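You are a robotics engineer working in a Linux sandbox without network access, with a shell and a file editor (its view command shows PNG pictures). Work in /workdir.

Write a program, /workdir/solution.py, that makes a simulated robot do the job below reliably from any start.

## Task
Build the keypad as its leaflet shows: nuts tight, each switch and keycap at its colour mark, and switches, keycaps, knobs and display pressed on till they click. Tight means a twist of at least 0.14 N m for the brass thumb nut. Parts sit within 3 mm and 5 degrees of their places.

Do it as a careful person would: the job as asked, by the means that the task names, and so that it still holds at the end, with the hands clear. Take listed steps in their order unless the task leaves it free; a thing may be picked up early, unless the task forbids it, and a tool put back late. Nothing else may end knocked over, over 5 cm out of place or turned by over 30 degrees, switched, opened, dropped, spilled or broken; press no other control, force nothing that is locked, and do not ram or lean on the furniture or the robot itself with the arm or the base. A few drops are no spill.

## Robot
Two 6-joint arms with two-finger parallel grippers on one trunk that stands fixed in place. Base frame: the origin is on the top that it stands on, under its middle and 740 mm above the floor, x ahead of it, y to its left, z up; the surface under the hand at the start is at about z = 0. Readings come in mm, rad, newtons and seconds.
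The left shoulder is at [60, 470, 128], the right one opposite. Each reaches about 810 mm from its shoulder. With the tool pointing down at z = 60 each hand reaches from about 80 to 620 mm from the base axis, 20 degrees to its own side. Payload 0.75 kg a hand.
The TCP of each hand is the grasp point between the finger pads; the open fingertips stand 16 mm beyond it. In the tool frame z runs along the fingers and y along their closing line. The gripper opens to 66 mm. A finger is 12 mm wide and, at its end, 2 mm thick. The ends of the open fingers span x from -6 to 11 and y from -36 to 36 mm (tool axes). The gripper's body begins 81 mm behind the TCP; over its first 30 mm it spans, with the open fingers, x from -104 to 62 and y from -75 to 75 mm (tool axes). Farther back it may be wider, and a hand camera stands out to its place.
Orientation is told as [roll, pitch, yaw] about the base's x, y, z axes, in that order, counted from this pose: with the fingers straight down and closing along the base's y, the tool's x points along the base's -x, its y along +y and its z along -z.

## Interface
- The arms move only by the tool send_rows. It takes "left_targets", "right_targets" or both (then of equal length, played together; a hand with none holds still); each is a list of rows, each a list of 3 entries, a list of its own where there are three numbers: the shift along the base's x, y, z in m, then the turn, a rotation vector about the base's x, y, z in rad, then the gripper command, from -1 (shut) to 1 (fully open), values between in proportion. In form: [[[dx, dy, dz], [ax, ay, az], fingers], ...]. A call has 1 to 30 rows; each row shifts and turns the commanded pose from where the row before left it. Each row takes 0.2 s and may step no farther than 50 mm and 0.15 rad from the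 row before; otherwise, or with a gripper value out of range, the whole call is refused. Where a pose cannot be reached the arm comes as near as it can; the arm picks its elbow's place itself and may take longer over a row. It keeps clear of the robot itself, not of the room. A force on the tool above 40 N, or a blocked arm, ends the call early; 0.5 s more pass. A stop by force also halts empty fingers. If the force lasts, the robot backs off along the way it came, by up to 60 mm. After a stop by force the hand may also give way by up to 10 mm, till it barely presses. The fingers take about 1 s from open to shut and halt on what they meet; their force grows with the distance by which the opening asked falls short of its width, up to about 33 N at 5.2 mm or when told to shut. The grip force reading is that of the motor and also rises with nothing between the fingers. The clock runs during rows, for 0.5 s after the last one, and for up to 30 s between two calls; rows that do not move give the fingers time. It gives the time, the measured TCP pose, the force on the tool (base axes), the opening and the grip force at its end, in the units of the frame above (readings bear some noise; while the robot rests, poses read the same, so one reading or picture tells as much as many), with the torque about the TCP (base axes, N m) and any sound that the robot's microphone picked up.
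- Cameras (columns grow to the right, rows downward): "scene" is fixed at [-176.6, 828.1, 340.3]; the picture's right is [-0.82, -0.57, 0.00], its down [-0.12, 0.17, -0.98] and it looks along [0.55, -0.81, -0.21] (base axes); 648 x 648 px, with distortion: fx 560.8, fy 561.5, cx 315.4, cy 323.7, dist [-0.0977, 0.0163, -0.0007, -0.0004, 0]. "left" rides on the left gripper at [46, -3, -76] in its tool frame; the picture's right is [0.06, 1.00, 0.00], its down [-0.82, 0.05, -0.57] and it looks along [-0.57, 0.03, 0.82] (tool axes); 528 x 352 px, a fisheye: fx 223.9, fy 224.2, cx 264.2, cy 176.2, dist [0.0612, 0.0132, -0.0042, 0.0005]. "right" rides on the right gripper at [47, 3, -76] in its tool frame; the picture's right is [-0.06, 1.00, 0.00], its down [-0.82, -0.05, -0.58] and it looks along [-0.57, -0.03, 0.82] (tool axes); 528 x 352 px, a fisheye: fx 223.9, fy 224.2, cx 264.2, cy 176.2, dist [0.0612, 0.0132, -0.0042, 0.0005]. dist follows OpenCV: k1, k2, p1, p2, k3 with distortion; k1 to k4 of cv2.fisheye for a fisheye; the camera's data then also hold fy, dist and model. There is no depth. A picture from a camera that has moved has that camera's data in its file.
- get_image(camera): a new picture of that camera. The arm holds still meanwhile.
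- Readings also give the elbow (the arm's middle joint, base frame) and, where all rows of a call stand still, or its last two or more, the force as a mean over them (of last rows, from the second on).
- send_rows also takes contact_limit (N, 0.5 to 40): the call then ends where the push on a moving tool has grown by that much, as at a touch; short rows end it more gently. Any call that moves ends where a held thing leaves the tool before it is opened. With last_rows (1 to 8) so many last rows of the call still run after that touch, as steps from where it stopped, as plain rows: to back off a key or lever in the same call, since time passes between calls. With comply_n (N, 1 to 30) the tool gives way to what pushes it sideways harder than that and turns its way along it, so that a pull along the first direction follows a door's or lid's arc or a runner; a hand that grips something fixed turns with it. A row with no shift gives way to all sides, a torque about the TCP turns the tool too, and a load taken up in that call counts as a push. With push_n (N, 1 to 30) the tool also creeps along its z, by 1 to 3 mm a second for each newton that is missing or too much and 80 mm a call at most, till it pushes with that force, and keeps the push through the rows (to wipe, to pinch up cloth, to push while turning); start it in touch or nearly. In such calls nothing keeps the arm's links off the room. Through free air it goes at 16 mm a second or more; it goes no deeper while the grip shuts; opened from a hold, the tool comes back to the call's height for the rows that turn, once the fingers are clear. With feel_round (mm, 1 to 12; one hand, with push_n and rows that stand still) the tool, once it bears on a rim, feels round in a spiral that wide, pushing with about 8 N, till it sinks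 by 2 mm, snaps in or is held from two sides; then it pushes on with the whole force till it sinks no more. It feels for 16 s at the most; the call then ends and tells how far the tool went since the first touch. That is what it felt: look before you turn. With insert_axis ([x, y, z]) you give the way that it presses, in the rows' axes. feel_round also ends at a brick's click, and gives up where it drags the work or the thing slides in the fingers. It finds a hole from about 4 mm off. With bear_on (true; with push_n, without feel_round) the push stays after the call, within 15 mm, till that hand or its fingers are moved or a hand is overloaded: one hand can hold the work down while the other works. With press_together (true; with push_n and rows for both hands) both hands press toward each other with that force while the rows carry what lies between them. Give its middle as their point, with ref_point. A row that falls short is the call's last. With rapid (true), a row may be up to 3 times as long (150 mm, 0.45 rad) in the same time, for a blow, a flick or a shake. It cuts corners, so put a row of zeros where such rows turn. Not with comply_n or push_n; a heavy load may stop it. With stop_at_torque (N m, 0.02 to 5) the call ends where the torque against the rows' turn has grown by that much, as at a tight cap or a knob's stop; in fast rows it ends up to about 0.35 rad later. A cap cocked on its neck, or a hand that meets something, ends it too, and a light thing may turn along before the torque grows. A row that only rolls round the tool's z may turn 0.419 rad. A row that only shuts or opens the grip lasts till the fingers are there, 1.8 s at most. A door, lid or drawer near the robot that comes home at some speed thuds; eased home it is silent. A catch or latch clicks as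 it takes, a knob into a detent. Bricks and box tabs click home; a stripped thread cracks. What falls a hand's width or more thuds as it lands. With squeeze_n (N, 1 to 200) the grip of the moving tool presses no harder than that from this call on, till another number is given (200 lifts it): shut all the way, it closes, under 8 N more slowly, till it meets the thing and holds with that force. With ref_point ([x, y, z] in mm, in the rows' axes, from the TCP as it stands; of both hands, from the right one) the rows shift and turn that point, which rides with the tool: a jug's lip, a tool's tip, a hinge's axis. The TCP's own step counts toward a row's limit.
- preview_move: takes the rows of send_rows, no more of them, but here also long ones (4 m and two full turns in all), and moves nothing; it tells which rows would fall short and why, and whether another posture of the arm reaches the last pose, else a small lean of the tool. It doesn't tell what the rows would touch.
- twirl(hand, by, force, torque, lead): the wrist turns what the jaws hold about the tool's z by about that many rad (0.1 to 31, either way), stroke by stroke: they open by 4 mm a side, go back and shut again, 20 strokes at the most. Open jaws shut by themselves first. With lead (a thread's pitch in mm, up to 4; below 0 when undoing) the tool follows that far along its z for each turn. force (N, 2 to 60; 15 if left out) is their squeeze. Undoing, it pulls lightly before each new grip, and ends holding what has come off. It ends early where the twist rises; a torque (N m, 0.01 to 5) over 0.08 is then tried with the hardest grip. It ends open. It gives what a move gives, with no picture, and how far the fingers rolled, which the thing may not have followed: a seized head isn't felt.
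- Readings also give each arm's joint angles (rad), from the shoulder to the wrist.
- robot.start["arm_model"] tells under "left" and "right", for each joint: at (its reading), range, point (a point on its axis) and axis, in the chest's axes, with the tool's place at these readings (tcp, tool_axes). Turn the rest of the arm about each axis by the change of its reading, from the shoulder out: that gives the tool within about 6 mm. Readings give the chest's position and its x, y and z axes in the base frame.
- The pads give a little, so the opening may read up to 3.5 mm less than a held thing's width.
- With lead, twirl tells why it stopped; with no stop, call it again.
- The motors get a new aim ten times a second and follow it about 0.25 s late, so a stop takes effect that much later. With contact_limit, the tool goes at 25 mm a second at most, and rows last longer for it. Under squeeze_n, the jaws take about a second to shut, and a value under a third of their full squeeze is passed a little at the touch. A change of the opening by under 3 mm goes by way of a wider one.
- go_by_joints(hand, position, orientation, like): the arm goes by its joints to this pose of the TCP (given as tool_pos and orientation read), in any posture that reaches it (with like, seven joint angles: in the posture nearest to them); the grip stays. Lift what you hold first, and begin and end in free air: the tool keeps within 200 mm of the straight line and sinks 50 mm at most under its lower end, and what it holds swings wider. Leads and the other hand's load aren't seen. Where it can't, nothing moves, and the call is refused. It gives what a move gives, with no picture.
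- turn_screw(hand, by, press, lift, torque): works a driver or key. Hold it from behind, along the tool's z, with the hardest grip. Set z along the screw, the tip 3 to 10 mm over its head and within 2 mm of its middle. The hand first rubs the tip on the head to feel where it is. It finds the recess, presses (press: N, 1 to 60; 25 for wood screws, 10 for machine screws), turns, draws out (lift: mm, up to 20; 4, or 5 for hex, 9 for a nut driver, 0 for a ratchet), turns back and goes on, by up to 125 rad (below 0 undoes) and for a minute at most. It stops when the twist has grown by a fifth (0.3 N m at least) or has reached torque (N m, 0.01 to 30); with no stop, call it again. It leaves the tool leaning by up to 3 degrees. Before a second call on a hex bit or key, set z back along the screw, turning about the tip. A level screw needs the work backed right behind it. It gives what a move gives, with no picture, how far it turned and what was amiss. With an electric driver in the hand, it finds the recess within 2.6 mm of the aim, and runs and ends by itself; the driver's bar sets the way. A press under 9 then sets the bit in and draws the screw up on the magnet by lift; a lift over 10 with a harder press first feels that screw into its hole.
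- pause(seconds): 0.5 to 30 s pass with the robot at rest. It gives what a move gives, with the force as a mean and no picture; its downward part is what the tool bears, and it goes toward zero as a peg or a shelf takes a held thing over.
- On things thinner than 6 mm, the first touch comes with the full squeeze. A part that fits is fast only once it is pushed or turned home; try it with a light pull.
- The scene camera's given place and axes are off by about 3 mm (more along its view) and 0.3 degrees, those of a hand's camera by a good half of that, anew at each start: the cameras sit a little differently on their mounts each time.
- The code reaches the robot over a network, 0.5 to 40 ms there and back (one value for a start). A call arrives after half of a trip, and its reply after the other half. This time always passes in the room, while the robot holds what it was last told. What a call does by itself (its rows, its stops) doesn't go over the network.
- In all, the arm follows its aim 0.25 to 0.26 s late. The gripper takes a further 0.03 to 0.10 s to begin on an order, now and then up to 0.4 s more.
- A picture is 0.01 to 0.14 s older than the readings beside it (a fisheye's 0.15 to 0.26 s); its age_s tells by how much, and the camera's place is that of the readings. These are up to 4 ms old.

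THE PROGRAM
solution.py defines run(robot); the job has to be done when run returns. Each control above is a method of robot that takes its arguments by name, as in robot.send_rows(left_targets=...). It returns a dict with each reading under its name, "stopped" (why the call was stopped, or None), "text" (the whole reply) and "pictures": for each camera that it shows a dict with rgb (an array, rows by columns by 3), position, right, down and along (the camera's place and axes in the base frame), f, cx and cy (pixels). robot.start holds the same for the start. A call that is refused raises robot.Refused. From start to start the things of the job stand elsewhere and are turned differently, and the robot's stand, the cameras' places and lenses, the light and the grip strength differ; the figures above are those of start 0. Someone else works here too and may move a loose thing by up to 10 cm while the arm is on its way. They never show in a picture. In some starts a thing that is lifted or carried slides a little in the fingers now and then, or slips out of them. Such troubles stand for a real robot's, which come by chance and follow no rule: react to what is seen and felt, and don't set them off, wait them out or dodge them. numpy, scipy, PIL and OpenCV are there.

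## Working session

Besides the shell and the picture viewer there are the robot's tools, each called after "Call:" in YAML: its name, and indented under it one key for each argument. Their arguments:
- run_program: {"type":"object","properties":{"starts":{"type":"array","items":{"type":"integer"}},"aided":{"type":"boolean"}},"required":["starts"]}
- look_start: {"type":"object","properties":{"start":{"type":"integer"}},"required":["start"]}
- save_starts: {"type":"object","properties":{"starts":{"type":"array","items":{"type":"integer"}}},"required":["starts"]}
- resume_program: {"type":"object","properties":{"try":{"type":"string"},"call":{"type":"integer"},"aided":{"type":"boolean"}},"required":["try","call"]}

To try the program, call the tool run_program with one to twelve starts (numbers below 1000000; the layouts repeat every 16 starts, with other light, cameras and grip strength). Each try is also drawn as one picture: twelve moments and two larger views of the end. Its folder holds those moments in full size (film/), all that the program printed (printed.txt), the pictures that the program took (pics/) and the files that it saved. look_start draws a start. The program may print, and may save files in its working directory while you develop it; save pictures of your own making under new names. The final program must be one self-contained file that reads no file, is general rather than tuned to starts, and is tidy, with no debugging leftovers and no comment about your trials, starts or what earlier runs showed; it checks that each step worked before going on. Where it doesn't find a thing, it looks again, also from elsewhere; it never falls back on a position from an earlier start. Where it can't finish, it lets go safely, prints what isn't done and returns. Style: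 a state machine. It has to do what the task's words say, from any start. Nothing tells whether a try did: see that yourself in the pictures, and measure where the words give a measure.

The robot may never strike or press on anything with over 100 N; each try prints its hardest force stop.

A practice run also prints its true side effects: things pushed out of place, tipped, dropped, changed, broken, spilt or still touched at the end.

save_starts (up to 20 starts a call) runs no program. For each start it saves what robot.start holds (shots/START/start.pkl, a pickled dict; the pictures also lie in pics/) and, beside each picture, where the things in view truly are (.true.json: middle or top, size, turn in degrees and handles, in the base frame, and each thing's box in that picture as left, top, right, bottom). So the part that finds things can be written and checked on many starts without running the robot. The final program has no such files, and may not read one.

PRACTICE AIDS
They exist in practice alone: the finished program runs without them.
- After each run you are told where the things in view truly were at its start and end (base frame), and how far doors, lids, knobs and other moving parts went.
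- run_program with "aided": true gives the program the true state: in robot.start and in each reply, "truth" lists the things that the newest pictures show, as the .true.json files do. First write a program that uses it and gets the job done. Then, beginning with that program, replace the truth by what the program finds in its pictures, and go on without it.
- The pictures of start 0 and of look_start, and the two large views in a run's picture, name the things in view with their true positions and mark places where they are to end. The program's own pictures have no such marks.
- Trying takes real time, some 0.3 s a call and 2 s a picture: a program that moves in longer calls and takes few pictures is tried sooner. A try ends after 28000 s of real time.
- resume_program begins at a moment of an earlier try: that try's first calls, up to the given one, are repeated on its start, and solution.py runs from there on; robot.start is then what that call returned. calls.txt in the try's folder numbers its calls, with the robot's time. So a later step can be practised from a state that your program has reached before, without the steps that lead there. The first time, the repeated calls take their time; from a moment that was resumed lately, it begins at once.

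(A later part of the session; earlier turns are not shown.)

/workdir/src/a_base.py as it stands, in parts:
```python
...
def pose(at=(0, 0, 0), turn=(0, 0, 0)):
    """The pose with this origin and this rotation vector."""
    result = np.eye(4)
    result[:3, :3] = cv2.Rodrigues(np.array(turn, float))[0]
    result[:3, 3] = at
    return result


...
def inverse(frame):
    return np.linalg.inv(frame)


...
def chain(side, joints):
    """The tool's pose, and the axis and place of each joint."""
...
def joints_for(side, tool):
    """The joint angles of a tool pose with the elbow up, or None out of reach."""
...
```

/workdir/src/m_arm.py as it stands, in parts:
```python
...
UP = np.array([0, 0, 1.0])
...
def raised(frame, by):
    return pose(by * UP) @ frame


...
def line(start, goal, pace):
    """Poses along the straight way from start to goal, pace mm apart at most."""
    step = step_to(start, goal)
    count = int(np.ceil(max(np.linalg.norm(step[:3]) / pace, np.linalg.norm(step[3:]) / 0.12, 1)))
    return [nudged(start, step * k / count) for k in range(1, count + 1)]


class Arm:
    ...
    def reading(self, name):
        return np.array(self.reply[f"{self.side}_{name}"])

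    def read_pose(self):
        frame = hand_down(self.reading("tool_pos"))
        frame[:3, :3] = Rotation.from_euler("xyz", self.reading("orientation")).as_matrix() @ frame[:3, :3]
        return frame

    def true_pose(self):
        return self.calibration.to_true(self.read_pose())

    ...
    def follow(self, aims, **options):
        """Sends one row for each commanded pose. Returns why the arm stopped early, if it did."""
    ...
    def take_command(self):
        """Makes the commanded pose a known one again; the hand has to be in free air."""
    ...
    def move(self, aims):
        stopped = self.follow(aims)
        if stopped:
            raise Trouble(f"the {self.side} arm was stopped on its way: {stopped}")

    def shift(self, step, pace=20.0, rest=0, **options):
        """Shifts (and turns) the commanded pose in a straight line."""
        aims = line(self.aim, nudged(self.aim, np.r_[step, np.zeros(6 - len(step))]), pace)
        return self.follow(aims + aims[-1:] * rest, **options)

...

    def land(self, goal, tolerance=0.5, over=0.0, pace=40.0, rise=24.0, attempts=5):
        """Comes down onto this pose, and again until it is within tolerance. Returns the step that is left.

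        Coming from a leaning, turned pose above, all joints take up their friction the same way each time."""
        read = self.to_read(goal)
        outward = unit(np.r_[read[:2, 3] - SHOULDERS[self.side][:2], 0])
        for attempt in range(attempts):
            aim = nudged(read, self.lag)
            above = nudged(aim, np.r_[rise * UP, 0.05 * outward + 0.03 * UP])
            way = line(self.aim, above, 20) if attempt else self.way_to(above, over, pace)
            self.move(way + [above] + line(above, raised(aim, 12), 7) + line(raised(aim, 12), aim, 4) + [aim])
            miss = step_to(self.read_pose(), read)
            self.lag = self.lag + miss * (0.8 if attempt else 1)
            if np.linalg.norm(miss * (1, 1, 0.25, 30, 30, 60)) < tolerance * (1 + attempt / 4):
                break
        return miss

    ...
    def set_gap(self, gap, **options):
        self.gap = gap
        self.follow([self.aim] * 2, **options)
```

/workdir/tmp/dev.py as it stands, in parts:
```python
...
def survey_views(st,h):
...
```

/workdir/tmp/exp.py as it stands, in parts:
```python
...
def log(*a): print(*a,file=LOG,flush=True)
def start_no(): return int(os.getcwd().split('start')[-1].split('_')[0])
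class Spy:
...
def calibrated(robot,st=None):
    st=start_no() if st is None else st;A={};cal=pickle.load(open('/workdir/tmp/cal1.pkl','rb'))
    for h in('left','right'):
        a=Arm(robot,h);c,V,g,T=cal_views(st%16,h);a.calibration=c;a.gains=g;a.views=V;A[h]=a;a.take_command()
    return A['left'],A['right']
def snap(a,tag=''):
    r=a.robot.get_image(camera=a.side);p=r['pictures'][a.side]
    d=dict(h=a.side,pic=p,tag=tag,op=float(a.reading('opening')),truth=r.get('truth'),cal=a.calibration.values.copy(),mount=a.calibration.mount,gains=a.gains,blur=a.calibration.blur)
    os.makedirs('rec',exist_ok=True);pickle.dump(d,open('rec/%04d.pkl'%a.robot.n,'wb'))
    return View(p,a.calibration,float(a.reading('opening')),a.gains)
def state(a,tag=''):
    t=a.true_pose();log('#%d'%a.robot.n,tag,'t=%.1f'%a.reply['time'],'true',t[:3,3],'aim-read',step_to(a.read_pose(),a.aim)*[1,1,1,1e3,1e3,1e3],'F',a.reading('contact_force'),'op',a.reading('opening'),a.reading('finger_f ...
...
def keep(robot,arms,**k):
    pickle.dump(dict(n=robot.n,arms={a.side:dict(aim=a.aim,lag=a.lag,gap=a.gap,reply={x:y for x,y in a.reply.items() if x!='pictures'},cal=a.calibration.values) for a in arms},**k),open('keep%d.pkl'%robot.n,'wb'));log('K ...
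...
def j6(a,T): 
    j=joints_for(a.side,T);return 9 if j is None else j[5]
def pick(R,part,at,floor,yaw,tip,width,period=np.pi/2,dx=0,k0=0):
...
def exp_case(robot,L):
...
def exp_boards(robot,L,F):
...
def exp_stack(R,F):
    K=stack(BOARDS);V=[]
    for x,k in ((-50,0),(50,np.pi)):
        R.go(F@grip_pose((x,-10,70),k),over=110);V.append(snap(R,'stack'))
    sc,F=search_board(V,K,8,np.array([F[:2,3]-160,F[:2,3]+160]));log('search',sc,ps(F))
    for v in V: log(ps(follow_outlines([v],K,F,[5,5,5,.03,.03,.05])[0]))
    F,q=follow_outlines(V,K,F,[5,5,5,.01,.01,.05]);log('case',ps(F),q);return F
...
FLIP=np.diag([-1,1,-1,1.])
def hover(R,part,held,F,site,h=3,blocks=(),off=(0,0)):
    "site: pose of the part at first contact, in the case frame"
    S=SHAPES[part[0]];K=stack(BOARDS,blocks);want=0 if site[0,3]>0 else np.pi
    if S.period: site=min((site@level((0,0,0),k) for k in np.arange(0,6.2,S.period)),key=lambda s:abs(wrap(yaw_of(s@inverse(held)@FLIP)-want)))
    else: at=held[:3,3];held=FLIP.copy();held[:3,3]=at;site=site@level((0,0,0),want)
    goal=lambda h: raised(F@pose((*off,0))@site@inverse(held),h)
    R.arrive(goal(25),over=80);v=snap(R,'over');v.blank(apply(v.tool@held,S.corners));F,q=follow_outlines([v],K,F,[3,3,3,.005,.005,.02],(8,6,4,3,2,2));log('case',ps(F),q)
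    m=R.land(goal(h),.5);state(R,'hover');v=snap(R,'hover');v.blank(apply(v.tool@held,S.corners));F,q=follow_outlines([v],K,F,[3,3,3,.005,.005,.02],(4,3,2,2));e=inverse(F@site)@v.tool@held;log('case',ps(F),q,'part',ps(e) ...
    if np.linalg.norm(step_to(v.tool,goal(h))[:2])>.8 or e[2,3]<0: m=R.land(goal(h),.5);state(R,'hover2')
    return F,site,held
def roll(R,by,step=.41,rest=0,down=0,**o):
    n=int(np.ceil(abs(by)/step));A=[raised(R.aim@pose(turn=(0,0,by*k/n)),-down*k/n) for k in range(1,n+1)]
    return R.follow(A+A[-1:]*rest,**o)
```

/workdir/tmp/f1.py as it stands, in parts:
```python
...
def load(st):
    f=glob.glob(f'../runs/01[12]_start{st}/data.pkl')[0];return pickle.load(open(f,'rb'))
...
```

```bash
cd /workdir; cat runs/021_start5/log.txt | head -5 | cut -c1-200; python3 - <<'E'
import pickle,numpy as np
for st in (5,10):
    D=pickle.load(open(f'/workdir/runs/021_start{st}/D.pkl','rb'));n=len(D)//3
    print('tag | rad tang dz | q1 q3 q5 ; for reach',[D[k*n][0] for k in range(3)])
    for i in range(n): print('%-8s'%D[i][1],' | '.join('%5.1f %5.1f %5.1f  %3.0f %3.0f %3.0f'%(*D[k*n+i][2:5],D[k*n+i][6],D[k*n+i][7],D[k*n+i][9]) for k in range(3)))
E
```

```text
tag | rad tang dz | q1 q3 q5 ; for reach [420, 490, 550]
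land      -0.5  -1.5  -3.6    9  -1   2 |  -0.5  -2.1  -4.6    7   4  -4 |  -0.7  -2.1  -5.8    6   8  -7
land      -1.1  -2.0  -3.6    7   2   0 |  -1.0  -1.7  -5.5    6   8  -8 |  -0.6  -2.3  -6.4   14  -4   4
land      -0.3  -2.0  -2.9    9  -3   5 |  -0.2  -2.0  -4.2    7   3  -5 |  -0.8  -2.1  -8.3   12   5  -5
land      -0.9  -1.9  -3.5    8  -0   3 |  -0.4  -2.0  -3.8    9  -1   2 |  -1.3  -2.4 -10.5   11  14 -12
pause1    -1.1  -1.9  -3.8    9   1   3 |  -0.7  -1.9  -4.2    9  -1   3 |  -1.5  -2.3 -10.7   13  12  -9
pause4    -1.7  -1.4  -4.7    9   3   1 |  -1.2  -1.7  -5.2   10   2   1 |  -1.6  -1.8 -11.2   12  15 -12
low3      -1.0  -1.5  -3.7    6   5  -4 |  -1.7  -2.6  -5.5    8   6  -2 |  -1.6  -2.9 -10.2   11  14 -11
low6      -0.5  -1.6  -3.4    6   3  -3 |  -0.5  -2.5  -4.5    7   3  -4 |  -1.5  -2.0  -9.5   12  11  -8
low9      -0.3  -1.5  -2.9    7  -1   1 |  -0.8  -2.0  -4.3    4   8  -8 |  -0.5  -1.9  -5.5   11  -2   2
land      -1.0  -2.4  -3.3    6   2  -0 |  -0.8  -2.1  -7.3   14   1  -1 |  -0.4  -2.3  -8.2   16  -3   1
step2/2   -1.6  -2.4  -3.7    5   6  -2 |  -1.2  -2.0  -7.1   13   3  -1 |  -0.5  -2.3  -7.9   16  -2   1
step2/2   -1.2  -2.0  -3.2    6   3  -0 |  -1.2  -1.7  -6.5   12   3  -1 |  -0.6  -2.2  -7.3   15  -3   2
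step2/2   -0.9  -2.0  -3.1    5   4  -3 |  -1.5  -1.9  -6.2    9   6  -3 |  -0.9  -2.1  -8.3   14   2  -2
step2/2   -1.3  -2.0  -3.9    5   7  -6 |  -1.3  -1.6  -4.9    7   4  -2 |  -1.1  -2.0  -7.8   13   2  -1
step2/2   -1.3  -2.0  -3.8    6   4  -2 |  -0.8  -1.6  -4.6    7   4  -4 |  -1.2  -2.0  -7.6   13   2  -0
land      -0.9  -1.6  -3.8    5   7  -7 |  -1.2  -2.4  -8.6   14   7  -7 |  -1.9  -2.2 -12.8   15  15 -11
step3/3   -0.8  -1.4  -3.1    3   6  -7 |  -1.5  -2.2  -7.6   10   9  -7 |  -1.1  -1.9 -11.7   15  11 -11
step3/3   -0.3  -1.4  -3.3    5   4  -7 |  -0.6  -2.3  -5.2    8   5  -6 |  -1.6  -1.8 -11.4   13  14 -12
step3/3   -1.2  -1.3  -3.5    4   6  -5 |  -1.1  -2.0  -5.2    5  10 -11 |  -0.9  -1.8  -9.4   11  11 -11
land      -0.8  -1.4  -3.5    6   3  -2 |  -1.6  -1.4  -9.1   13  10  -9 |  -1.7  -2.5 -12.3   16  11  -8
step4/4   -0.5  -1.4  -2.7    6   1  -1 |  -1.1  -1.5  -6.5   10   6  -6 |  -1.3  -2.4 -10.5   14  10  -8
step4/4    0.2  -1.6  -2.4    6  -1  -1 |  -0.3  -1.5  -4.7    7   4  -7 |  -1.3  -2.4  -9.9   13   9  -8
land      -1.2  -2.3  -3.2    5   5  -3 |  -1.0  -2.1  -7.5   11   7  -7 |  -1.2  -2.0 -11.2   18   5  -4
step6/6   -0.8  -1.9  -2.9    4   4  -3 |  -0.9  -2.1  -4.8    7   5  -5 |  -0.7  -1.8  -9.5   15   5  -6
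step6/6   -0.4  -2.0  -2.7    6   0   0 |  -0.8  -2.1  -5.4    8   5  -6 |  -1.2  -1.9  -8.2   12   5  -4
land      -1.0  -2.0  -3.9    7   4  -3 |  -0.4  -2.0  -6.2   13  -0  -1 |  -1.4  -2.8 -11.0   17   6  -4
step9/3   -0.6  -1.8  -3.2    6   2  -2 |  -1.0  -2.0  -4.3    6   4  -3 |  -1.2  -2.5  -9.6   13   9  -8
tag | rad tang dz | q1 q3 q5 ; for reach [200, 300, 520]
land      -0.8  -1.2  -1.2    3   2  -1 |  -0.8  -1.2  -1.8    4   2  -0 |  -2.0  -2.6  -5.5    5  10  -4
land      -0.4  -1.0  -0.9    4   0   0 |   0.3  -0.4  -1.5    6  -1  -1 |  -1.8  -2.3  -5.7    5  10  -4
land      -0.6  -0.4  -0.4    3  -1   3 |  -1.1  -0.8  -2.2    5   3  -1 |  -2.1  -2.2  -7.7    6  16 -11
land      -1.2  -0.1  -0.8    1   2   2 |  -0.8  -1.1  -1.4    4   0   3 |  -2.1  -2.7  -6.9    6  13  -8
pause1    -1.4  -0.4  -1.0    1   3   2 |  -1.1  -1.0  -1.6    4   2   2 |  -2.2  -2.6  -7.2    5  15  -9
pause4    -1.9  -0.2  -1.5    2   5   2 |  -1.7  -0.6  -2.1    4   3   2 |  -2.6  -2.0  -8.1    7  16  -9
low3      -2.0  -0.8  -0.3   -3   4   4 |  -1.7  -1.3  -1.7    3   3   2 |  -2.4  -2.2  -7.5    5  17 -11
low6      -0.9  -0.6   0.1    0  -1   6 |  -1.1  -1.6  -1.9    3   4  -2 |  -1.4  -2.2  -5.3    5   9  -6
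low9      -0.9  -0.4  -0.6   -1   3  -0 |  -1.6  -1.6  -1.8    1   5  -2 |  -1.9  -1.6  -4.5    4   8  -2
land      -0.7  -1.3  -0.1    0   0   3 |  -2.0  -1.2  -1.1   -3   8  -3 |  -2.8  -2.9 -10.0   11  15  -7
step2/2   -0.6  -1.2   0.1    0  -1   4 |  -0.9  -1.1  -1.6    1   5  -4 |  -2.6  -2.8  -8.9   10  13  -7
step2/2   -0.5  -1.3   0.5   -0  -2   6 |  -1.8  -0.8  -1.6   -2   8  -5 |  -2.4  -2.7  -7.6    7  13  -6
step2/2    0.0  -1.3  -0.3    2  -0  -0 |  -1.2  -0.8  -1.9    1   6  -6 |  -2.0  -2.7  -6.1    6  11  -5
step2/2   -0.4  -1.0   0.2   -1  -0   3 |  -0.3  -0.8  -2.7    5   5  -8 |  -1.5  -2.4  -4.7    5   8  -4
step2/2   -0.8  -0.7  -0.9    2   2  -0 |  -1.0  -0.6  -2.0    0   7  -8 |  -1.8  -2.7  -4.8    4  10  -5
land      -0.1  -1.2  -0.6    4  -1   1 |  -0.5  -0.9  -1.6    1   5  -6 |  -2.1  -2.2  -6.8    8  10  -4
step3/3   -0.8  -0.8  -0.7    2   1   2 |  -1.1  -0.5  -1.3   -1   6  -5 |  -1.6  -2.1  -5.5    7   7  -3
step3/3   -1.2  -1.0  -0.5    0   2   3 |  -1.0  -0.3  -0.7   -2   5  -3 |  -1.7  -2.2  -5.9    9   5   0
step3/3   -0.4  -0.9  -0.5    3  -0   2 |  -0.4  -0.5  -1.3    1   4  -5 |  -2.1  -2.1  -6.2    6  11  -5
land      -1.7  -1.4  -0.2   -5   5   2 |  -0.7  -0.8  -2.0    2   5  -5 |  -2.3  -1.6 -10.1   12  12  -7
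step4/4   -1.0  -1.2   0.0   -3   2   2 |  -1.1  -0.8  -1.9    1   6  -5 |  -2.1  -1.6  -7.1    8  11  -5
step4/4   -1.6  -1.0   0.3   -6   3   4 |  -0.5  -0.5  -1.2    1   3  -3 |  -1.8  -1.7  -5.9    7   9  -4
land      -0.4  -1.3  -0.8    1   2  -1 |  -0.9  -1.5  -1.0   -1   5  -3 |  -2.4  -1.9  -9.4   12  10  -4
step6/6   -0.4  -0.3  -0.4    1   1   0 |  -1.7  -1.5  -1.3   -1   6  -3 |  -1.8  -1.8  -6.7    8   8  -4
step6/6   -0.0  -0.6  -0.4    2  -0  -0 |  -0.8  -1.3  -1.2    0   4  -4 |  -1.6  -1.7  -5.4    8   5  -1
land      -0.6  -0.9  -1.0    2   2  -1 |  -0.7  -0.7  -2.0    5   2  -0 |  -1.2  -1.4 -10.9   16   9  -9
step9/3   -0.9  -0.8  -1.1   -0   5  -3 |  -0.6  -0.6  -1.4    3   2  -1 |  -1.7  -1.3  -8.7    9  14 -12
```

```bash
cd /workdir
python3 - <<'E'
s=open('/workdir/src/m_arm.py').read()
s=s.replace("rise=24.0, attempts=5","rise=32.0, attempts=4")
s=s.replace("self.move(way + [above] + line(above, raised(aim, 12), 7) + line(raised(aim, 12), aim, 4) + [aim])","self.move(way + [above] * 2 + line(above, raised(aim, 11), 7) + line(raised(aim, 11), aim, 3) + [aim])")
s=s.replace("(0.8 if attempt else 1)","(0.6 if attempt else 1)")
s=s.replace("UP = np","STIFFNESS = np.array([400.0, 400.0, 180.0, 60.0, 60.0, 10.0])     # of the joints, in N m for each rad\nUP = np")
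s+='''
    def push(self):
        return float(self.reading("contact_force")[2])

    def bearing_down(self, aim, force):
        """The commanded pose that presses straight down with this force where aim just touches."""
        joints = joints_for(self.side, aim)
        tool, axes, places = chain(self.side, joints)
        torques = np.cross(axes, tool[:3, 3] - places) @ (-force * UP) / 1000
        return chain(self.side, joints + torques / STIFFNESS)[0]

    def feel_down(self, depth, force=3.0):
        """Lowers the tool until it bears on something, by this depth at most. Returns whether it does."""
        free, top = self.push(), self.read_pose()[2, 3]
        clearance = self.aim[2, 3] - top
        while top - self.read_pose()[2, 3] < depth:
            self.shift(-2.5 * UP, rest=2)
            lost = clearance - (self.aim[2, 3] - self.read_pose()[2, 3])
            if self.push() - free > force and lost > 1 or lost > 8:
                return True
        return False
'''
open('/workdir/src/m_arm.py','w').write(s)
s=open('/workdir/tmp/exp.py').read()
s=s.replace("def hover(R,part,held,F,site,h=3,","def hover(R,part,held,F,site,h=6,")
s=s.replace("m=R.land(goal(h),.5);state(R,'hover')","m=R.land(goal(h),.7);state(R,'hover')").replace("m=R.land(goal(h),.5);state(R,'hover2')","m=R.land(goal(h),.7);state(R,'hover2')")
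open('/workdir/tmp/exp.py','w').write(s)
E
cat > solution.py <<'E'
exec(open('/workdir/tmp/exp.py').read())
import traceback
def run(robot):
    robot=Spy(robot);L,R=calibrated(robot);st=start_no();T=survey_views(st,'right')[3]
    F=exp_boards(robot,L,exp_case(robot,L));F=exp_stack(R,F);keep(robot,(L,R),F=F);log(R.reply.keys())
    def where(tag): log('  ',tag,'#%d'%robot.n,'j6 %.3f %.3f'%(j6(R,R.read_pose()),j6(R,R.aim)-j6(R,R.read_pose())),'at',(inverse(F@site)@R.true_pose()@held)[:3,3].round(1),'F',R.reading('contact_force'),'T',R.reading('torque')[2],'op',R.reading('opening'),R.reading('finger_force'))
    def tn():
        t=pickle.load(open('rec/%04d.pkl'%robot.n,'rb'))['truth'];c=[x for x in t if 'case' in x['name']][0];n=min((x for x in t if 'nut' in x['name']),key=lambda x:np.linalg.norm(x['centre'][:2]-(F@site)[:2,3]))
        log('     case',c['centre'][:2],c['yaw'],'nut',n['centre'],n['yaw'],n['tilt'],n['foot_top_z'])
    for x,t in zip(STUD_X,[t for n,t in T.items() if 'nut' in n]):
        part=('nut','brass',0);R.follow([R.aim],squeeze_n=200)
        held=pick(R,part,np.array(t['centre'][:2])-(4,1),8,0,4,19.6,period=.3,dx=2.5)
        if R.reading('opening')<10: R.gap=40;continue
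        F,site,held=hover(R,part,held,F,pose((x,STUD_Y,STUD_TOP)))
        if x<0:
            for off in ((0,0),(0,1.5),(0,-1.5),(1.5,0),(-1.5,0),(0,3),(0,-3),(3,0),(-3,0)):
                R.land(raised(F@site@pose((*off,0))@inverse(held),5),.7,attempts=2);a=(inverse(F@site)@R.true_pose()@held)[:3,3];R.feel_down(10);where('probe %s from %s'%(off,a.round(1)));R.shift((0,0,25),8)
            F,site,held=hover(R,part,held,F,pose((x,STUD_Y,STUD_TOP)))
        R.feel_down(10);where('down');snap(R,'down');tn()
        if x>0: R.follow([R.aim]*20,push_n=6,feel_round=3);where('felt');snap(R,'felt');tn()
        home=R.read_pose()[:3,3]
        for i in range(14):
            R.set_gap(0,squeeze_n=8 if x<0 else 12)
            by=2.5-j6(R,R.aim);s=roll(R,by,rest=2,down=.8*by/6.28,stop_at_torque=.08 if x<0 else .15);where('rolled')
            if s: break
            R.set_gap(28);snap(R,'open');tn();roll(R,-4.7)
        snap(R,'stop');tn()
        if R.reading('opening')>15:
            R.set_gap(28);roll(R,-1-j6(R,R.aim),rest=2);where('free');roll(R,.1,.02,rest=3);where('free+')
            R.set_gap(0,squeeze_n=200);R.follow([R.aim]*3);where('shut')
            for i in range(12 if x<0 else 32):
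                roll(R,.03,.015,rest=3);where('tight')
                if i%4==3: snap(R,'t');tn()
                if 'crack' in R.reply['text']: break
        R.set_gap(30);R.shift((0,0,50));snap(R,'up');tn();R.take_command()
E
```

```text
(no output)
```

Call:
run_program:
  starts: [2,4]
  aided: true

```text
start 2: the program ran to its end; ended at 627 s after 367 calls; force stops 0; side effects: kp board is still touched; picture: runs/022_start2/film.png
truly, at the start (base frame, mm): keypad case middle [275.0, 1.0, 20.0], turned -88.0 degrees; keypad circuit board middle [256.0, 281.0, 29.0], turned -88.0 degrees; damper frame middle [337.0, 284.0, 22.0], turned -88.0 degrees; switch plate middle [401.0, 286.0, 21.0], turned -88.0 degrees; brass thumb nut middle [405.0, -168.0, 15.0], turned 97.0 degrees; brass thumb nut middle [391.0, -222.0, 15.0], turned -88.0 degrees; red key switch middle [229.0, -314.0, 15.0], turned 103.0 degrees; brown key switch middle [176.0, -125.0, 7.0], turned 34.0 degrees; blue key switch middle [41.0, -315.0, 7.0], turned -144.0 degrees; white key switch middle [87.0, -187.0, 7.0], turned -8.0 degrees; green key switch middle [284.0, -352.0, 15.0], turned -88.0 degrees; yellow key switch middle [198.0, -198.0, 7.0], turned 116.0 degrees; red keycap middle [320.0, -170.0, 13.0], turned -101.0 degrees; brown keycap middle [338.0, -354.0, 13.0], turned -88.0 degrees; blue keycap middle [301.0, -269.0, 13.0], turned -39.0 degrees; white keycap middle [215.0, -483.0, 5.0], turned -72.0 degrees
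truly, at the end (base frame, mm): keypad case middle [107.0, 26.0, 16.0], turned 159.0 degrees; keypad circuit board middle [108.0, 27.0, 25.0], turned 160.0 degrees; damper frame middle [112.0, 40.0, 19.0], turned 160.0 degrees; switch plate middle [111.0, 40.0, 22.0], turned 159.0 degrees; brass thumb nut middle [262.0, 18.0, 15.0], turned 85.0 degrees; brass thumb nut middle [360.0, -77.0, 15.0], turned -155.0 degrees; red key switch middle [229.0, -314.0, 15.0], turned 103.0 degrees; brown key switch middle [176.0, -125.0, 7.0], turned 34.0 degrees; blue key switch middle [41.0, -315.0, 7.0], turned -144.0 degrees; white key switch middle [87.0, -187.0, 7.0], turned -8.0 degrees; green key switch middle [284.0, -352.0, 15.0], turned -88.0 degrees; yellow key switch middle [198.0, -198.0, 7.0], turned 116.0 degrees; red keycap middle [320.0, -170.0, 13.0], turned -101.0 degrees; brown keycap middle [338.0, -354.0, 13.0], turned -88.0 degrees; blue keycap middle [301.0, -269.0, 13.0], turned -39.0 degrees; white keycap middle [215.0, -483.0, 5.0], turned -72.0 degrees

start 4: the program crashed; ended at 22 s after 11 calls; force stops 0; side effects: none; picture: runs/022_start4/film.png
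truly, at the start (base frame, mm): keypad case middle [288.0, 9.0, 19.0], turned -5.0 degrees; keypad circuit board middle [279.0, 287.0, 29.0], turned -92.0 degrees; damper frame middle [360.0, 284.0, 22.0], turned -92.0 degrees; switch plate middle [423.0, 282.0, 21.0], turned -92.0 degrees; brass thumb nut middle [417.0, -147.0, 15.0], turned 44.0 degrees; brass thumb nut middle [377.0, -224.0, 15.0], turned -92.0 degrees; red key switch middle [235.0, -300.0, 15.0], turned -6.0 degrees; brown key switch middle [221.0, -156.0, 15.0], turned -142.0 degrees; blue key switch middle [213.0, -400.0, 15.0], turned -20.0 degrees; white key switch middle [180.0, -230.0, 7.0], turned -12.0 degrees; green key switch middle [185.0, -349.0, 8.0], turned 97.0 degrees; yellow key switch middle [203.0, -194.0, 15.0], turned -149.0 degrees; red keycap middle [320.0, -206.0, 13.0], turned -92.0 degrees; brown keycap middle [314.0, -351.0, 13.0], turned -92.0 degrees; blue keycap middle [318.0, -254.0, 13.0], turned -92.0 degrees; white keycap middle [277.0, -382.0, 13.0], turned -102.0 degrees
truly, at the end (base frame, mm): keypad case middle [285.0, 15.0, 19.0], turned -5.0 degrees; keypad circuit board middle [279.0, 287.0, 29.0], turned -92.0 degrees; damper frame middle [360.0, 284.0, 22.0], turned -92.0 degrees; switch plate middle [423.0, 282.0, 21.0], turned -92.0 degrees; brass thumb nut middle [417.0, -147.0, 15.0], turned 44.0 degrees; brass thumb nut middle [377.0, -224.0, 15.0], turned -92.0 degrees; red key switch middle [235.0, -300.0, 15.0], turned -6.0 degrees; brown key switch middle [221.0, -156.0, 15.0], turned -142.0 degrees; blue key switch middle [213.0, -400.0, 15.0], turned -20.0 degrees; white key switch middle [180.0, -230.0, 7.0], turned -12.0 degrees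; green key switch middle [185.0, -349.0, 8.0], turned 97.0 degrees; yellow key switch middle [203.0, -194.0, 15.0], turned -149.0 degrees; red keycap middle [320.0, -206.0, 13.0], turned -92.0 degrees; brown keycap middle [314.0, -351.0, 13.0], turned -92.0 degrees; blue keycap middle [318.0, -254.0, 13.0], turned -92.0 degrees; white keycap middle [277.0, -382.0, 13.0], turned -102.0 degrees
Traceback (most recent call last):
  File "solution.py", line 5, in run
    F=exp_boards(robot,L,exp_case(robot,L));F=exp_stack(R,F);keep(robot,(L,R),F=F);log(R.reply.keys())
                         ~~~~~~~~^^^^^^^^^
  File "<string>", line 73, in exp_case
  File "/workdir/src/m_arm.py", line 90, in move
    raise Trouble(f"the {self.side} arm was stopped on its way: {stopped}")
<run_path>.Trouble: the left arm was stopped on its way: stopped in row 2 (left hand): the held thing left the tool; the commanded pose is now the measured one
```

```bash
cd /workdir; sed -n '/KEPT/,$p' runs/022_start2/log.txt | tr -s ' ' | cut -c1-250 | awk '{ if ($1=="case" && $5 ~ /^[-0-9]/ && $0 ~ /nut/) printf " |%s", $0; else printf "\n%s", $0 }'
```

```text
KEPT 90
dict_keys(['stopped', 'text', 'time', 'left_tool_pos', 'left_orientation', 'left_contact_force', 'left_torque', 'left_opening', 'left_finger_force', 'left_joint angles', 'left_elbow', 'right_tool_pos', 'right_orientation', 'right_contact_force', 'rig
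look ('nut', 'brass', 0) [ 398.98 -168.69 8. ] [0. 0. 0.]
pre [ 399.05 -168.59 7.9 ] [0. 0. 0.]
#98 shut t=167.8 true [ 399.72 -168.01 27.26] aim-read [ 0.5 3.09 5.66 8.44 -9.21 -5.22] F [-0.7 -1.9 3.6] op 18.7 33.6 
held [ 0.54 0.31 -1.01] [-0.96 1.29 -0.01] in tool [ 0.22 -0.12 20.37] [ 179.17 -1.26 -145.41]
case [292.88 -21.72 11.59] [ 0.07 -0.19 -29.17] 0.9186046511627907
#104 hover t=181.1 true [218.14 2.62 60.04] aim-read [-0.72 2.08 6.86 10.61 -3.44 -4.51] F [ 0.7 -0.6 1.7] op 18.7 32.8 
case [292.81 -21.73 11.59] [ 0.11 -0.2 -29.12] 0.906832298136646 part [0.41 0.01 6.44] [-0.03 -0.01 0.09]
 probe (0, 0) from [ 0.1 -0.5 3.6] #109 j6 -1.400 0.009 at [ 0.6 -0.4 -2.2] F [ 0. -1. 7.] T 0.04 op 18.5 33.0
 probe (0, 1.5) from [-0.2 1.6 5.7] #115 j6 -1.395 0.006 at [ 0.5 0.9 -2.1] F [-0.3 0.1 7.2] T -0.03 op 18.3 33.1
 probe (0, -1.5) from [ 0.2 -2.1 5.1] #121 j6 -1.404 0.011 at [ 0.4 -0.9 -3.6] F [0.2 0.7 7. ] T -0.03 op 18.2 33.1
 probe (1.5, 0) from [ 1.2 -0.2 5.4] #129 j6 -1.397 0.010 at [ 1.5 0.6 -3.7] F [-0.9 -2.1 7.2] T 0.05 op 18.2 33.0
 probe (-1.5, 0) from [-1.9 -0.3 5.2] #135 j6 -1.401 0.010 at [-1.4 0.5 -3.2] F [-1.2 -3.5 5.2] T -0.02 op 18.2 33.4
 probe (0, 3) from [0.2 2.9 4.1] #141 j6 -1.396 0.011 at [ 0.5 3. -3.8] F [0.9 1.7 6.3] T 0.05 op 18.2 32.8
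 probe (0, -3) from [ 0.4 -2.8 3.8] #149 j6 -1.395 0.007 at [ 1. -3.7 -6.8] F [-0.5 0.9 6.6] T 0.03 op 18.2 33.4
 probe (3, 0) from [ 3.5 -0.1 4.8] #156 j6 -1.396 0.013 at [ 3.6 -0.4 -6.9] F [0.3 0.5 4.4] T 0.03 op 18.2 33.0
 probe (-3, 0) from [-3.7 0.1 5.3] #162 j6 -1.401 0.011 at [-2.8 -0.5 -5.4] F [ 0.7 -0.8 1.2] T 0.03 op 18.2 32.8
case [291.7 -23.72 10.6 ] [ 0.12 -0.23 -29.15] 0.0755813953488372
#168 hover t=280.4 true [218.31 -0.07 58.87] aim-read [-1.4 2.4 11.63 12.87 -6.38 -7.52] F [-0.7 0.1 0.7] op 18.2 33.0 
case [291.26 -24.3 10.35] [ 0.14 -0.23 -28.76] 0.10559006211180125 part [-0.94 -1.12 6.65] [ 0.26 -0.19 -0.2 ]
#170 hover2 t=283.5 true [216.85 -0.7 58.25] aim-read [-0.96 2.09 11.84 11.23 -1.93 -3.1 ] F [0.8 0.9 1.4] op 18.2 32.8 
 down #174 j6 -1.399 0.007 at [ 0.1 -0.9 -4.2] F [0.4 1. 1.1] T 0.04 op 18.2 33.1
 case [294.0, -31.0] -23.0 nut [223.0, -1.0, 34.0] -140.0 1 [28.0, 41.0]
 rolled #177 j6 2.487 0.013 at [-2.5 -0.4 -5.8] F [1.1 0.4 5.5] T 0.11 op 18.7 8.3
 case [293.0, -31.0] -23.0 nut [225.0, -2.0, 33.0] -1.0 0 [26.0, 39.0]
 rolled #182 j6 2.488 0.012 at [ 1.7 2.3 -7.1] F [-1.6 -2.9 1.9] T 0.07 op 0.2 12.2
 case [293.0, -31.0] -24.0 nut [219.0, 22.0, 28.0] -30.0 0 [21.0, 34.0]
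 rolled #187 j6 2.490 0.010 at [ 2.4 1.8 -7.3] F [-0.3 0.2 1. ] T 0.09 op 0.0 4.1
 case [291.0, -33.0] -22.0 nut [188.0, -3.0, 28.0] -3.0 180 [21.0, 34.0]
 rolled #192 j6 2.494 0.006 at [ 0.8 1.5 -7.5] F [ 1.5 -0.9 1.5] T 0.0 op 0.3 19.7
 case [166.0, 75.0] 119.0 nut [240.0, 4.0, 29.0] 172.0 177 [21.0, 36.0]
 rolled #197 j6 2.494 0.006 at [-1.1 3.1 -8.5] F [ 0.1 -2.5 1.1] T 0.01 op 0.0 11.1
 case [165.0, 74.0] 120.0 nut [262.0, 18.0, 15.0] 85.0 0 [8.0, 21.0]
 #200 send_rows {} | stopped in row 12 (right hand): the arm was blocked (hand on something outside); the commanded pose is now the measured one
 rolled #202 j6 2.459 0.041 at [30.9 9.8 -7.7] F [0.7 2.1 2.2] T 0.08 op 0.0 0.6
 case [106.0, 26.0] 159.0 nut [262.0, 18.0, 15.0] 85.0 0 [8.0, 21.0]
 rolled #207 j6 2.455 0.045 at [31.7 9.5 -7.5] F [1.1 2. 5.4] T 0.06 op 0.0 26.5
 case [106.0, 26.0] 159.0 nut [262.0, 18.0, 15.0] 85.0 0 [8.0, 21.0]
 rolled #212 j6 2.458 0.042 at [31.4 10.1 -7.7] F [1.1 2.1 4.3] T 0.1 op 0.1 21.5
 case [106.0, 26.0] 159.0 nut [262.0, 18.0, 15.0] 85.0 0 [8.0, 21.0]
 #215 send_rows {} | stopped in row 12 (right hand): the arm was blocked (hand on something outside); the commanded pose is now the measured one
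 #217 send_rows {'stop_at_torque': 0.08} | stopped in row 10 (right hand): the torque grew by the amount asked; the commanded pose is now the measured one
 rolled #217 j6 1.920 0.000 at [34.6 15.6 -6.5] F [-0.3 -1.3 0.3] T -0.05 op 1.8 0.1
 case [106.0, 26.0] 159.0 nut [262.0, 18.0, 15.0] 85.0 0 [8.0, 21.0]
 case [106.0, 26.0] 159.0 nut [262.0, 18.0, 15.0] 85.0 0 [8.0, 21.0]
look ('nut', 'brass', 0) [ 385.82 -222.29 8. ] [0. 0. 0.]
pre [ 385.86 -222.06 7.77] [0. 0. 0.]
#231 shut t=396.7 true [ 386.3 -221.49 27.7 ] aim-read [ 1.18 2.27 3.61 6.17 -8.24 -0.08] F [ 0.3 -0.4 3.2] op 19.1 33.4 
held [ 0.39 0.44 -0.86] [-0.52 1.05 0. ] in tool [ 0.14 -0.1 20.79] [ 179.42 -1.07 -145.59]
case [292.34 -24.89 11.24] [ 0.13 -0.24 -28.71] 0.005319148936170213
#239 hover t=414.4 true [351.26 -74.76 59.47] aim-read [-0.63 1.95 6.29 12.04 -5.18 -2.49] F [0.4 0.3 0.5] op 19.1 32.4 
case [292.76 -25.12 11.64] [ 0.13 -0.25 -28.69] 0.010810810810810811 part [-0.16 -0.64 4.72] [-0.11 -0.09 -0.01]
 down #244 j6 1.431 0.001 at [-0.9 -0.7 -5.4] F [0.1 0.5 1.1] T 0.0 op 19.1 32.9
 case [107.0, 26.0] 159.0 nut [356.0, -75.0, 36.0] -151.0 0 [29.0, 42.0]
 #246 send_rows {'push_n': 6, 'feel_round': 3} | the right tool went since the first touch: [-0.3, 1.9, 0.0]
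 felt #246 j6 1.425 0.007 at [ -2.4 1.1 -26.8] F [-0.2 1.2 9.5] T 0.1 op 19.1 32.7
 case [107.0, 26.0] 159.0 nut [356.0, -73.0, 15.0] -151.0 0 [8.0, 21.0]
 rolled #249 j6 2.480 0.020 at [ -0.8 -0.6 -28.8] F [1.3 0.2 8.6] T 0.09 op 19.1 11.7
 case [107.0, 26.0] 159.0 nut [357.0, -74.0, 15.0] 163.0 0 [8.0, 21.0]
 rolled #254 j6 2.484 0.016 at [ 1.3 -1.4 -28.6] F [-1.1 -0.7 1.7] T 0.09 op 19.1 9.8
 case [107.0, 26.0] 159.0 nut [358.0, -78.0, 15.0] -105.0 0 [8.0, 21.0]
 rolled #259 j6 2.481 0.019 at [ 1.5 -2.5 -28.7] F [-1.9 -2.2 4.3] T 0.05 op 18.4 9.7
 case [107.0, 26.0] 159.0 nut [358.0, -77.0, 15.0] -17.0 0 [8.0, 21.0]
 rolled #264 j6 2.478 0.022 at [ 1.6 -1.4 -28.9] F [-0.9 -2. 3.8] T 0.07 op 19.3 9.6
 case [107.0, 26.0] 159.0 nut [359.0, -78.0, 15.0] 74.0 0 [8.0, 21.0]
 rolled #269 j6 2.485 0.015 at [ 0.6 -1.2 -28.9] F [ 0. -0.9 6. ] T 0.09 op 18.8 10.5
 case [107.0, 26.0] 159.0 nut [358.0, -76.0, 15.0] 163.0 0 [8.0, 21.0]
 rolled #274 j6 2.485 0.015 at [ 1.4 -1.8 -28.9] F [-1.7 -1.1 2.6] T 0.07 op 19.6 9.3
 case [107.0, 26.0] 159.0 nut [358.0, -78.0, 15.0] -106.0 0 [8.0, 21.0]
 rolled #279 j6 2.483 0.017 at [ 1.4 -1.8 -28.8] F [-0.2 0. 2.3] T 0.04 op 18.6 9.8
 case [107.0, 26.0] 159.0 nut [358.0, -79.0, 15.0] -15.0 0 [8.0, 21.0]
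 rolled #284 j6 2.482 0.018 at [ 1.6 -1.2 -28.8] F [-0.2 -0.6 3.2] T 0.08 op 19.3 9.8
 case [107.0, 26.0] 159.0 nut [359.0, -78.0, 15.0] 77.0 0 [8.0, 21.0]
 rolled #289 j6 2.482 0.018 at [ 1.7 -1.9 -29. ] F [-1.8 -2.6 1.7] T 0.02 op 18.6 9.5
 case [107.0, 26.0] 159.0 nut [358.0, -78.0, 15.0] 165.0 0 [8.0, 21.0]
 rolled #294 j6 2.485 0.015 at [ 2.9 -1.7 -28.8] F [ 0.3 -1.3 3.4] T 0.07 op 19.4 9.3
 case [107.0, 26.0] 159.0 nut [360.0, -79.0, 15.0] -103.0 0 [8.0, 21.0]
 rolled #299 j6 2.477 0.023 at [ 0.6 -2. -29. ] F [-1.6 -2.8 4.9] T 0.12 op 18.6 9.7
 case [107.0, 26.0] 159.0 nut [358.0, -75.0, 15.0] -16.0 0 [8.0, 21.0]
 rolled #304 j6 2.480 0.020 at [ 2.4 -1.6 -28.8] F [-0.9 -1.2 2.2] T 0.06 op 18.8 9.9
 case [107.0, 26.0] 159.0 nut [359.0, -81.0, 15.0] 82.0 0 [8.0, 21.0]
 rolled #309 j6 2.484 0.016 at [ 1.8 -1.1 -28.9] F [ 1. -0.6 3.2] T 0.03 op 19.1 9.6
 case [107.0, 26.0] 159.0 nut [359.0, -77.0, 15.0] 170.0 0 [8.0, 21.0]
 rolled #314 j6 2.480 0.020 at [ 1.7 -1.3 -28.8] F [ 1.1 -0.2 4.5] T 0.09 op 19.0 9.9
 case [107.0, 26.0] 159.0 nut [359.0, -78.0, 15.0] -98.0 0 [8.0, 21.0]
 case [107.0, 26.0] 159.0 nut [359.0, -78.0, 15.0] -98.0 0 [8.0, 21.0]
 free #320 j6 -1.017 0.017 at [ 5.3 -1.6 -28.8] F [ 1. -0.6 4.9] T 0.1 op 28.2 0.6
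 free+ #321 j6 -0.927 0.027 at [ 6.2 -2.7 -28.9] F [-0.1 -1.4 9.4] T 0.13 op 28.4 1.6
 shut #323 j6 -0.914 0.014 at [ 4.4 -2.2 -28.7] F [-1.6 -1.2 6.6] T 0.04 op 18.5 33.1
 tight #324 j6 -0.881 0.011 at [ 4.6 -2.2 -28.7] F [-0.2 -0.7 5.1] T 0.05 op 18.5 32.3
 tight #325 j6 -0.865 0.025 at [ 4.3 -1.6 -28.7] F [-0.7 -2.5 5. ] T 0.07 op 18.5 32.8
 tight #326 j6 -0.826 0.016 at [ 4.1 -2.1 -28.7] F [ 0.2 -1.8 5.1] T 0.04 op 18.5 33.2
 tight #327 j6 -0.797 0.017 at [ 4.2 -2.2 -28.7] F [-1. -2.7 3.6] T 0.08 op 18.5 33.4
 case [107.0, 26.0] 159.0 nut [360.0, -77.0, 15.0] -106.0 0 [8.0, 21.0]
 tight #329 j6 -0.763 0.013 at [ 4.2 -2.3 -28.7] F [ 0.6 -0.7 4.3] T 0.04 op 18.5 32.8
 tight #330 j6 -0.736 0.016 at [ 4.3 -2.4 -28.7] F [-1.1 -3.2 3. ] T 0.05 op 18.5 33.1
 tight #331 j6 -0.703 0.013 at [ 4.4 -2.4 -28.7] F [-0.8 -2.7 3.6] T 0.06 op 18.5 33.2
 tight #332 j6 -0.673 0.013 at [ 4.4 -2.4 -28.7] F [-1.6 -2.7 3.8] T 0.02 op 18.5 33.0
 case [107.0, 26.0] 159.0 nut [360.0, -77.0, 15.0] -113.0 0 [8.0, 21.0]
 tight #334 j6 -0.646 0.016 at [ 4.5 -2.3 -28.7] F [-1.7 -2.3 4.2] T 0.03 op 18.5 33.5
 tight #335 j6 -0.612 0.012 at [ 4.6 -2.4 -28.7] F [-1.8 -3. 3.8] T 0.05 op 18.5 33.5
 tight #336 j6 -0.588 0.018 at [ 3.5 -1.9 -28.8] F [-1.1 -2.2 2.4] T 0.05 op 18.5 32.9
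 tight #337 j6 -0.555 0.015 at [ 3.5 -1.9 -28.8] F [ 0.8 -0.5 5.7] T 0.1 op 18.5 33.0
 case [107.0, 26.0] 159.0 nut [360.0, -76.0, 15.0] -120.0 0 [8.0, 21.0]
 tight #339 j6 -0.529 0.019 at [ 3.5 -2. -28.8] F [ 0.5 -0.6 6.1] T 0.07 op 18.5 32.9
 tight #340 j6 -0.494 0.014 at [ 3.4 -2.3 -28.8] F [ 1.8 -1.2 6.2] T 0.03 op 18.5 33.8
 tight #341 j6 -0.463 0.013 at [ 3.4 -2.3 -28.8] F [-0.1 -1.1 5.4] T 0.1 op 18.5 33.2
 tight #342 j6 -0.438 0.018 at [ 3.4 -2.4 -28.8] F [ 0.4 -1.2 6.4] T 0.08 op 18.5 33.4
 case [107.0, 26.0] 159.0 nut [360.0, -76.0, 15.0] -127.0 0 [8.0, 21.0]
 tight #344 j6 -0.408 0.018 at [ 3.4 -2.4 -28.8] F [-0.8 -2.5 4.2] T 0.05 op 18.5 33.5
 tight #345 j6 -0.380 0.020 at [ 3.2 -2.7 -28.8] F [-1. -1.7 4.6] T 0.06 op 18.5 32.6
 tight #346 j6 -0.347 0.017 at [ 3.2 -2.6 -28.8] F [-0.9 -1.8 4.5] T 0.09 op 18.5 32.9
 tight #347 j6 -0.317 0.017 at [ 3.2 -2.6 -28.8] F [-1.3 -2.2 3.5] T 0.08 op 18.5 32.9
 case [107.0, 26.0] 159.0 nut [360.0, -76.0, 15.0] -134.0 0 [8.0, 21.0]
 tight #349 j6 -0.286 0.016 at [ 3.2 -2.6 -28.8] F [-0.6 -1.5 5.5] T 0.04 op 18.5 33.2
 tight #350 j6 -0.256 0.016 at [ 3.2 -2.6 -28.8] F [-0.9 -1.9 4.9] T 0.09 op 18.5 32.6
 tight #351 j6 -0.229 0.019 at [ 3.2 -2.7 -28.9] F [-0.6 -2.6 4.8] T 0.07 op 18.5 33.0
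 tight #352 j6 -0.199 0.019 at [ 3.1 -2.8 -28.9] F [-1.4 -1.5 4.8] T 0.09 op 18.5 33.4
 case [107.0, 26.0] 159.0 nut [360.0, -77.0, 15.0] -141.0 0 [8.0, 21.0]
 tight #354 j6 -0.170 0.020 at [ 3.1 -2.8 -28.9] F [-1.3 -1.8 4.8] T 0.07 op 18.5 32.7
 tight #355 j6 -0.137 0.017 at [ 3.1 -2.8 -28.9] F [-0.2 -1.5 4.7] T 0.03 op 18.5 32.9
 tight #356 j6 -0.109 0.019 at [ 3.1 -2.8 -28.9] F [-2. -1.8 4.6] T 0.03 op 18.5 32.5
 tight #357 j6 -0.073 0.013 at [ 3. -2.7 -28.9] F [-1.4 -1.9 5.2] T 0.02 op 18.5 32.9
 case [107.0, 26.0] 159.0 nut [360.0, -77.0, 15.0] -148.0 0 [8.0, 21.0]
 tight #359 j6 -0.045 0.015 at [ 2.9 -2.8 -28.9] F [-1.4 -2.4 4.2] T 0.06 op 18.5 33.0
 tight #360 j6 -0.016 0.016 at [ 2.9 -2.8 -28.9] F [-1. -2.8 4.8] T 0.04 op 18.5 33.0
 tight #361 j6 0.014 0.016 at [ 2.7 -2.7 -28.9] F [-1.5 -2.5 4.3] T 0.05 op 18.5 32.9
 tight #362 j6 0.043 0.017 at [ 2.8 -2.7 -28.9] F [-0.1 -3.6 5.1] T 0.04 op 18.5 32.9
 case [107.0, 26.0] 159.0 nut [360.0, -77.0, 15.0] -155.0 0 [8.0, 21.0]
 case [107.0, 26.0] 159.0 nut [360.0, -77.0, 15.0] -155.0 0 [8.0, 21.0]
```

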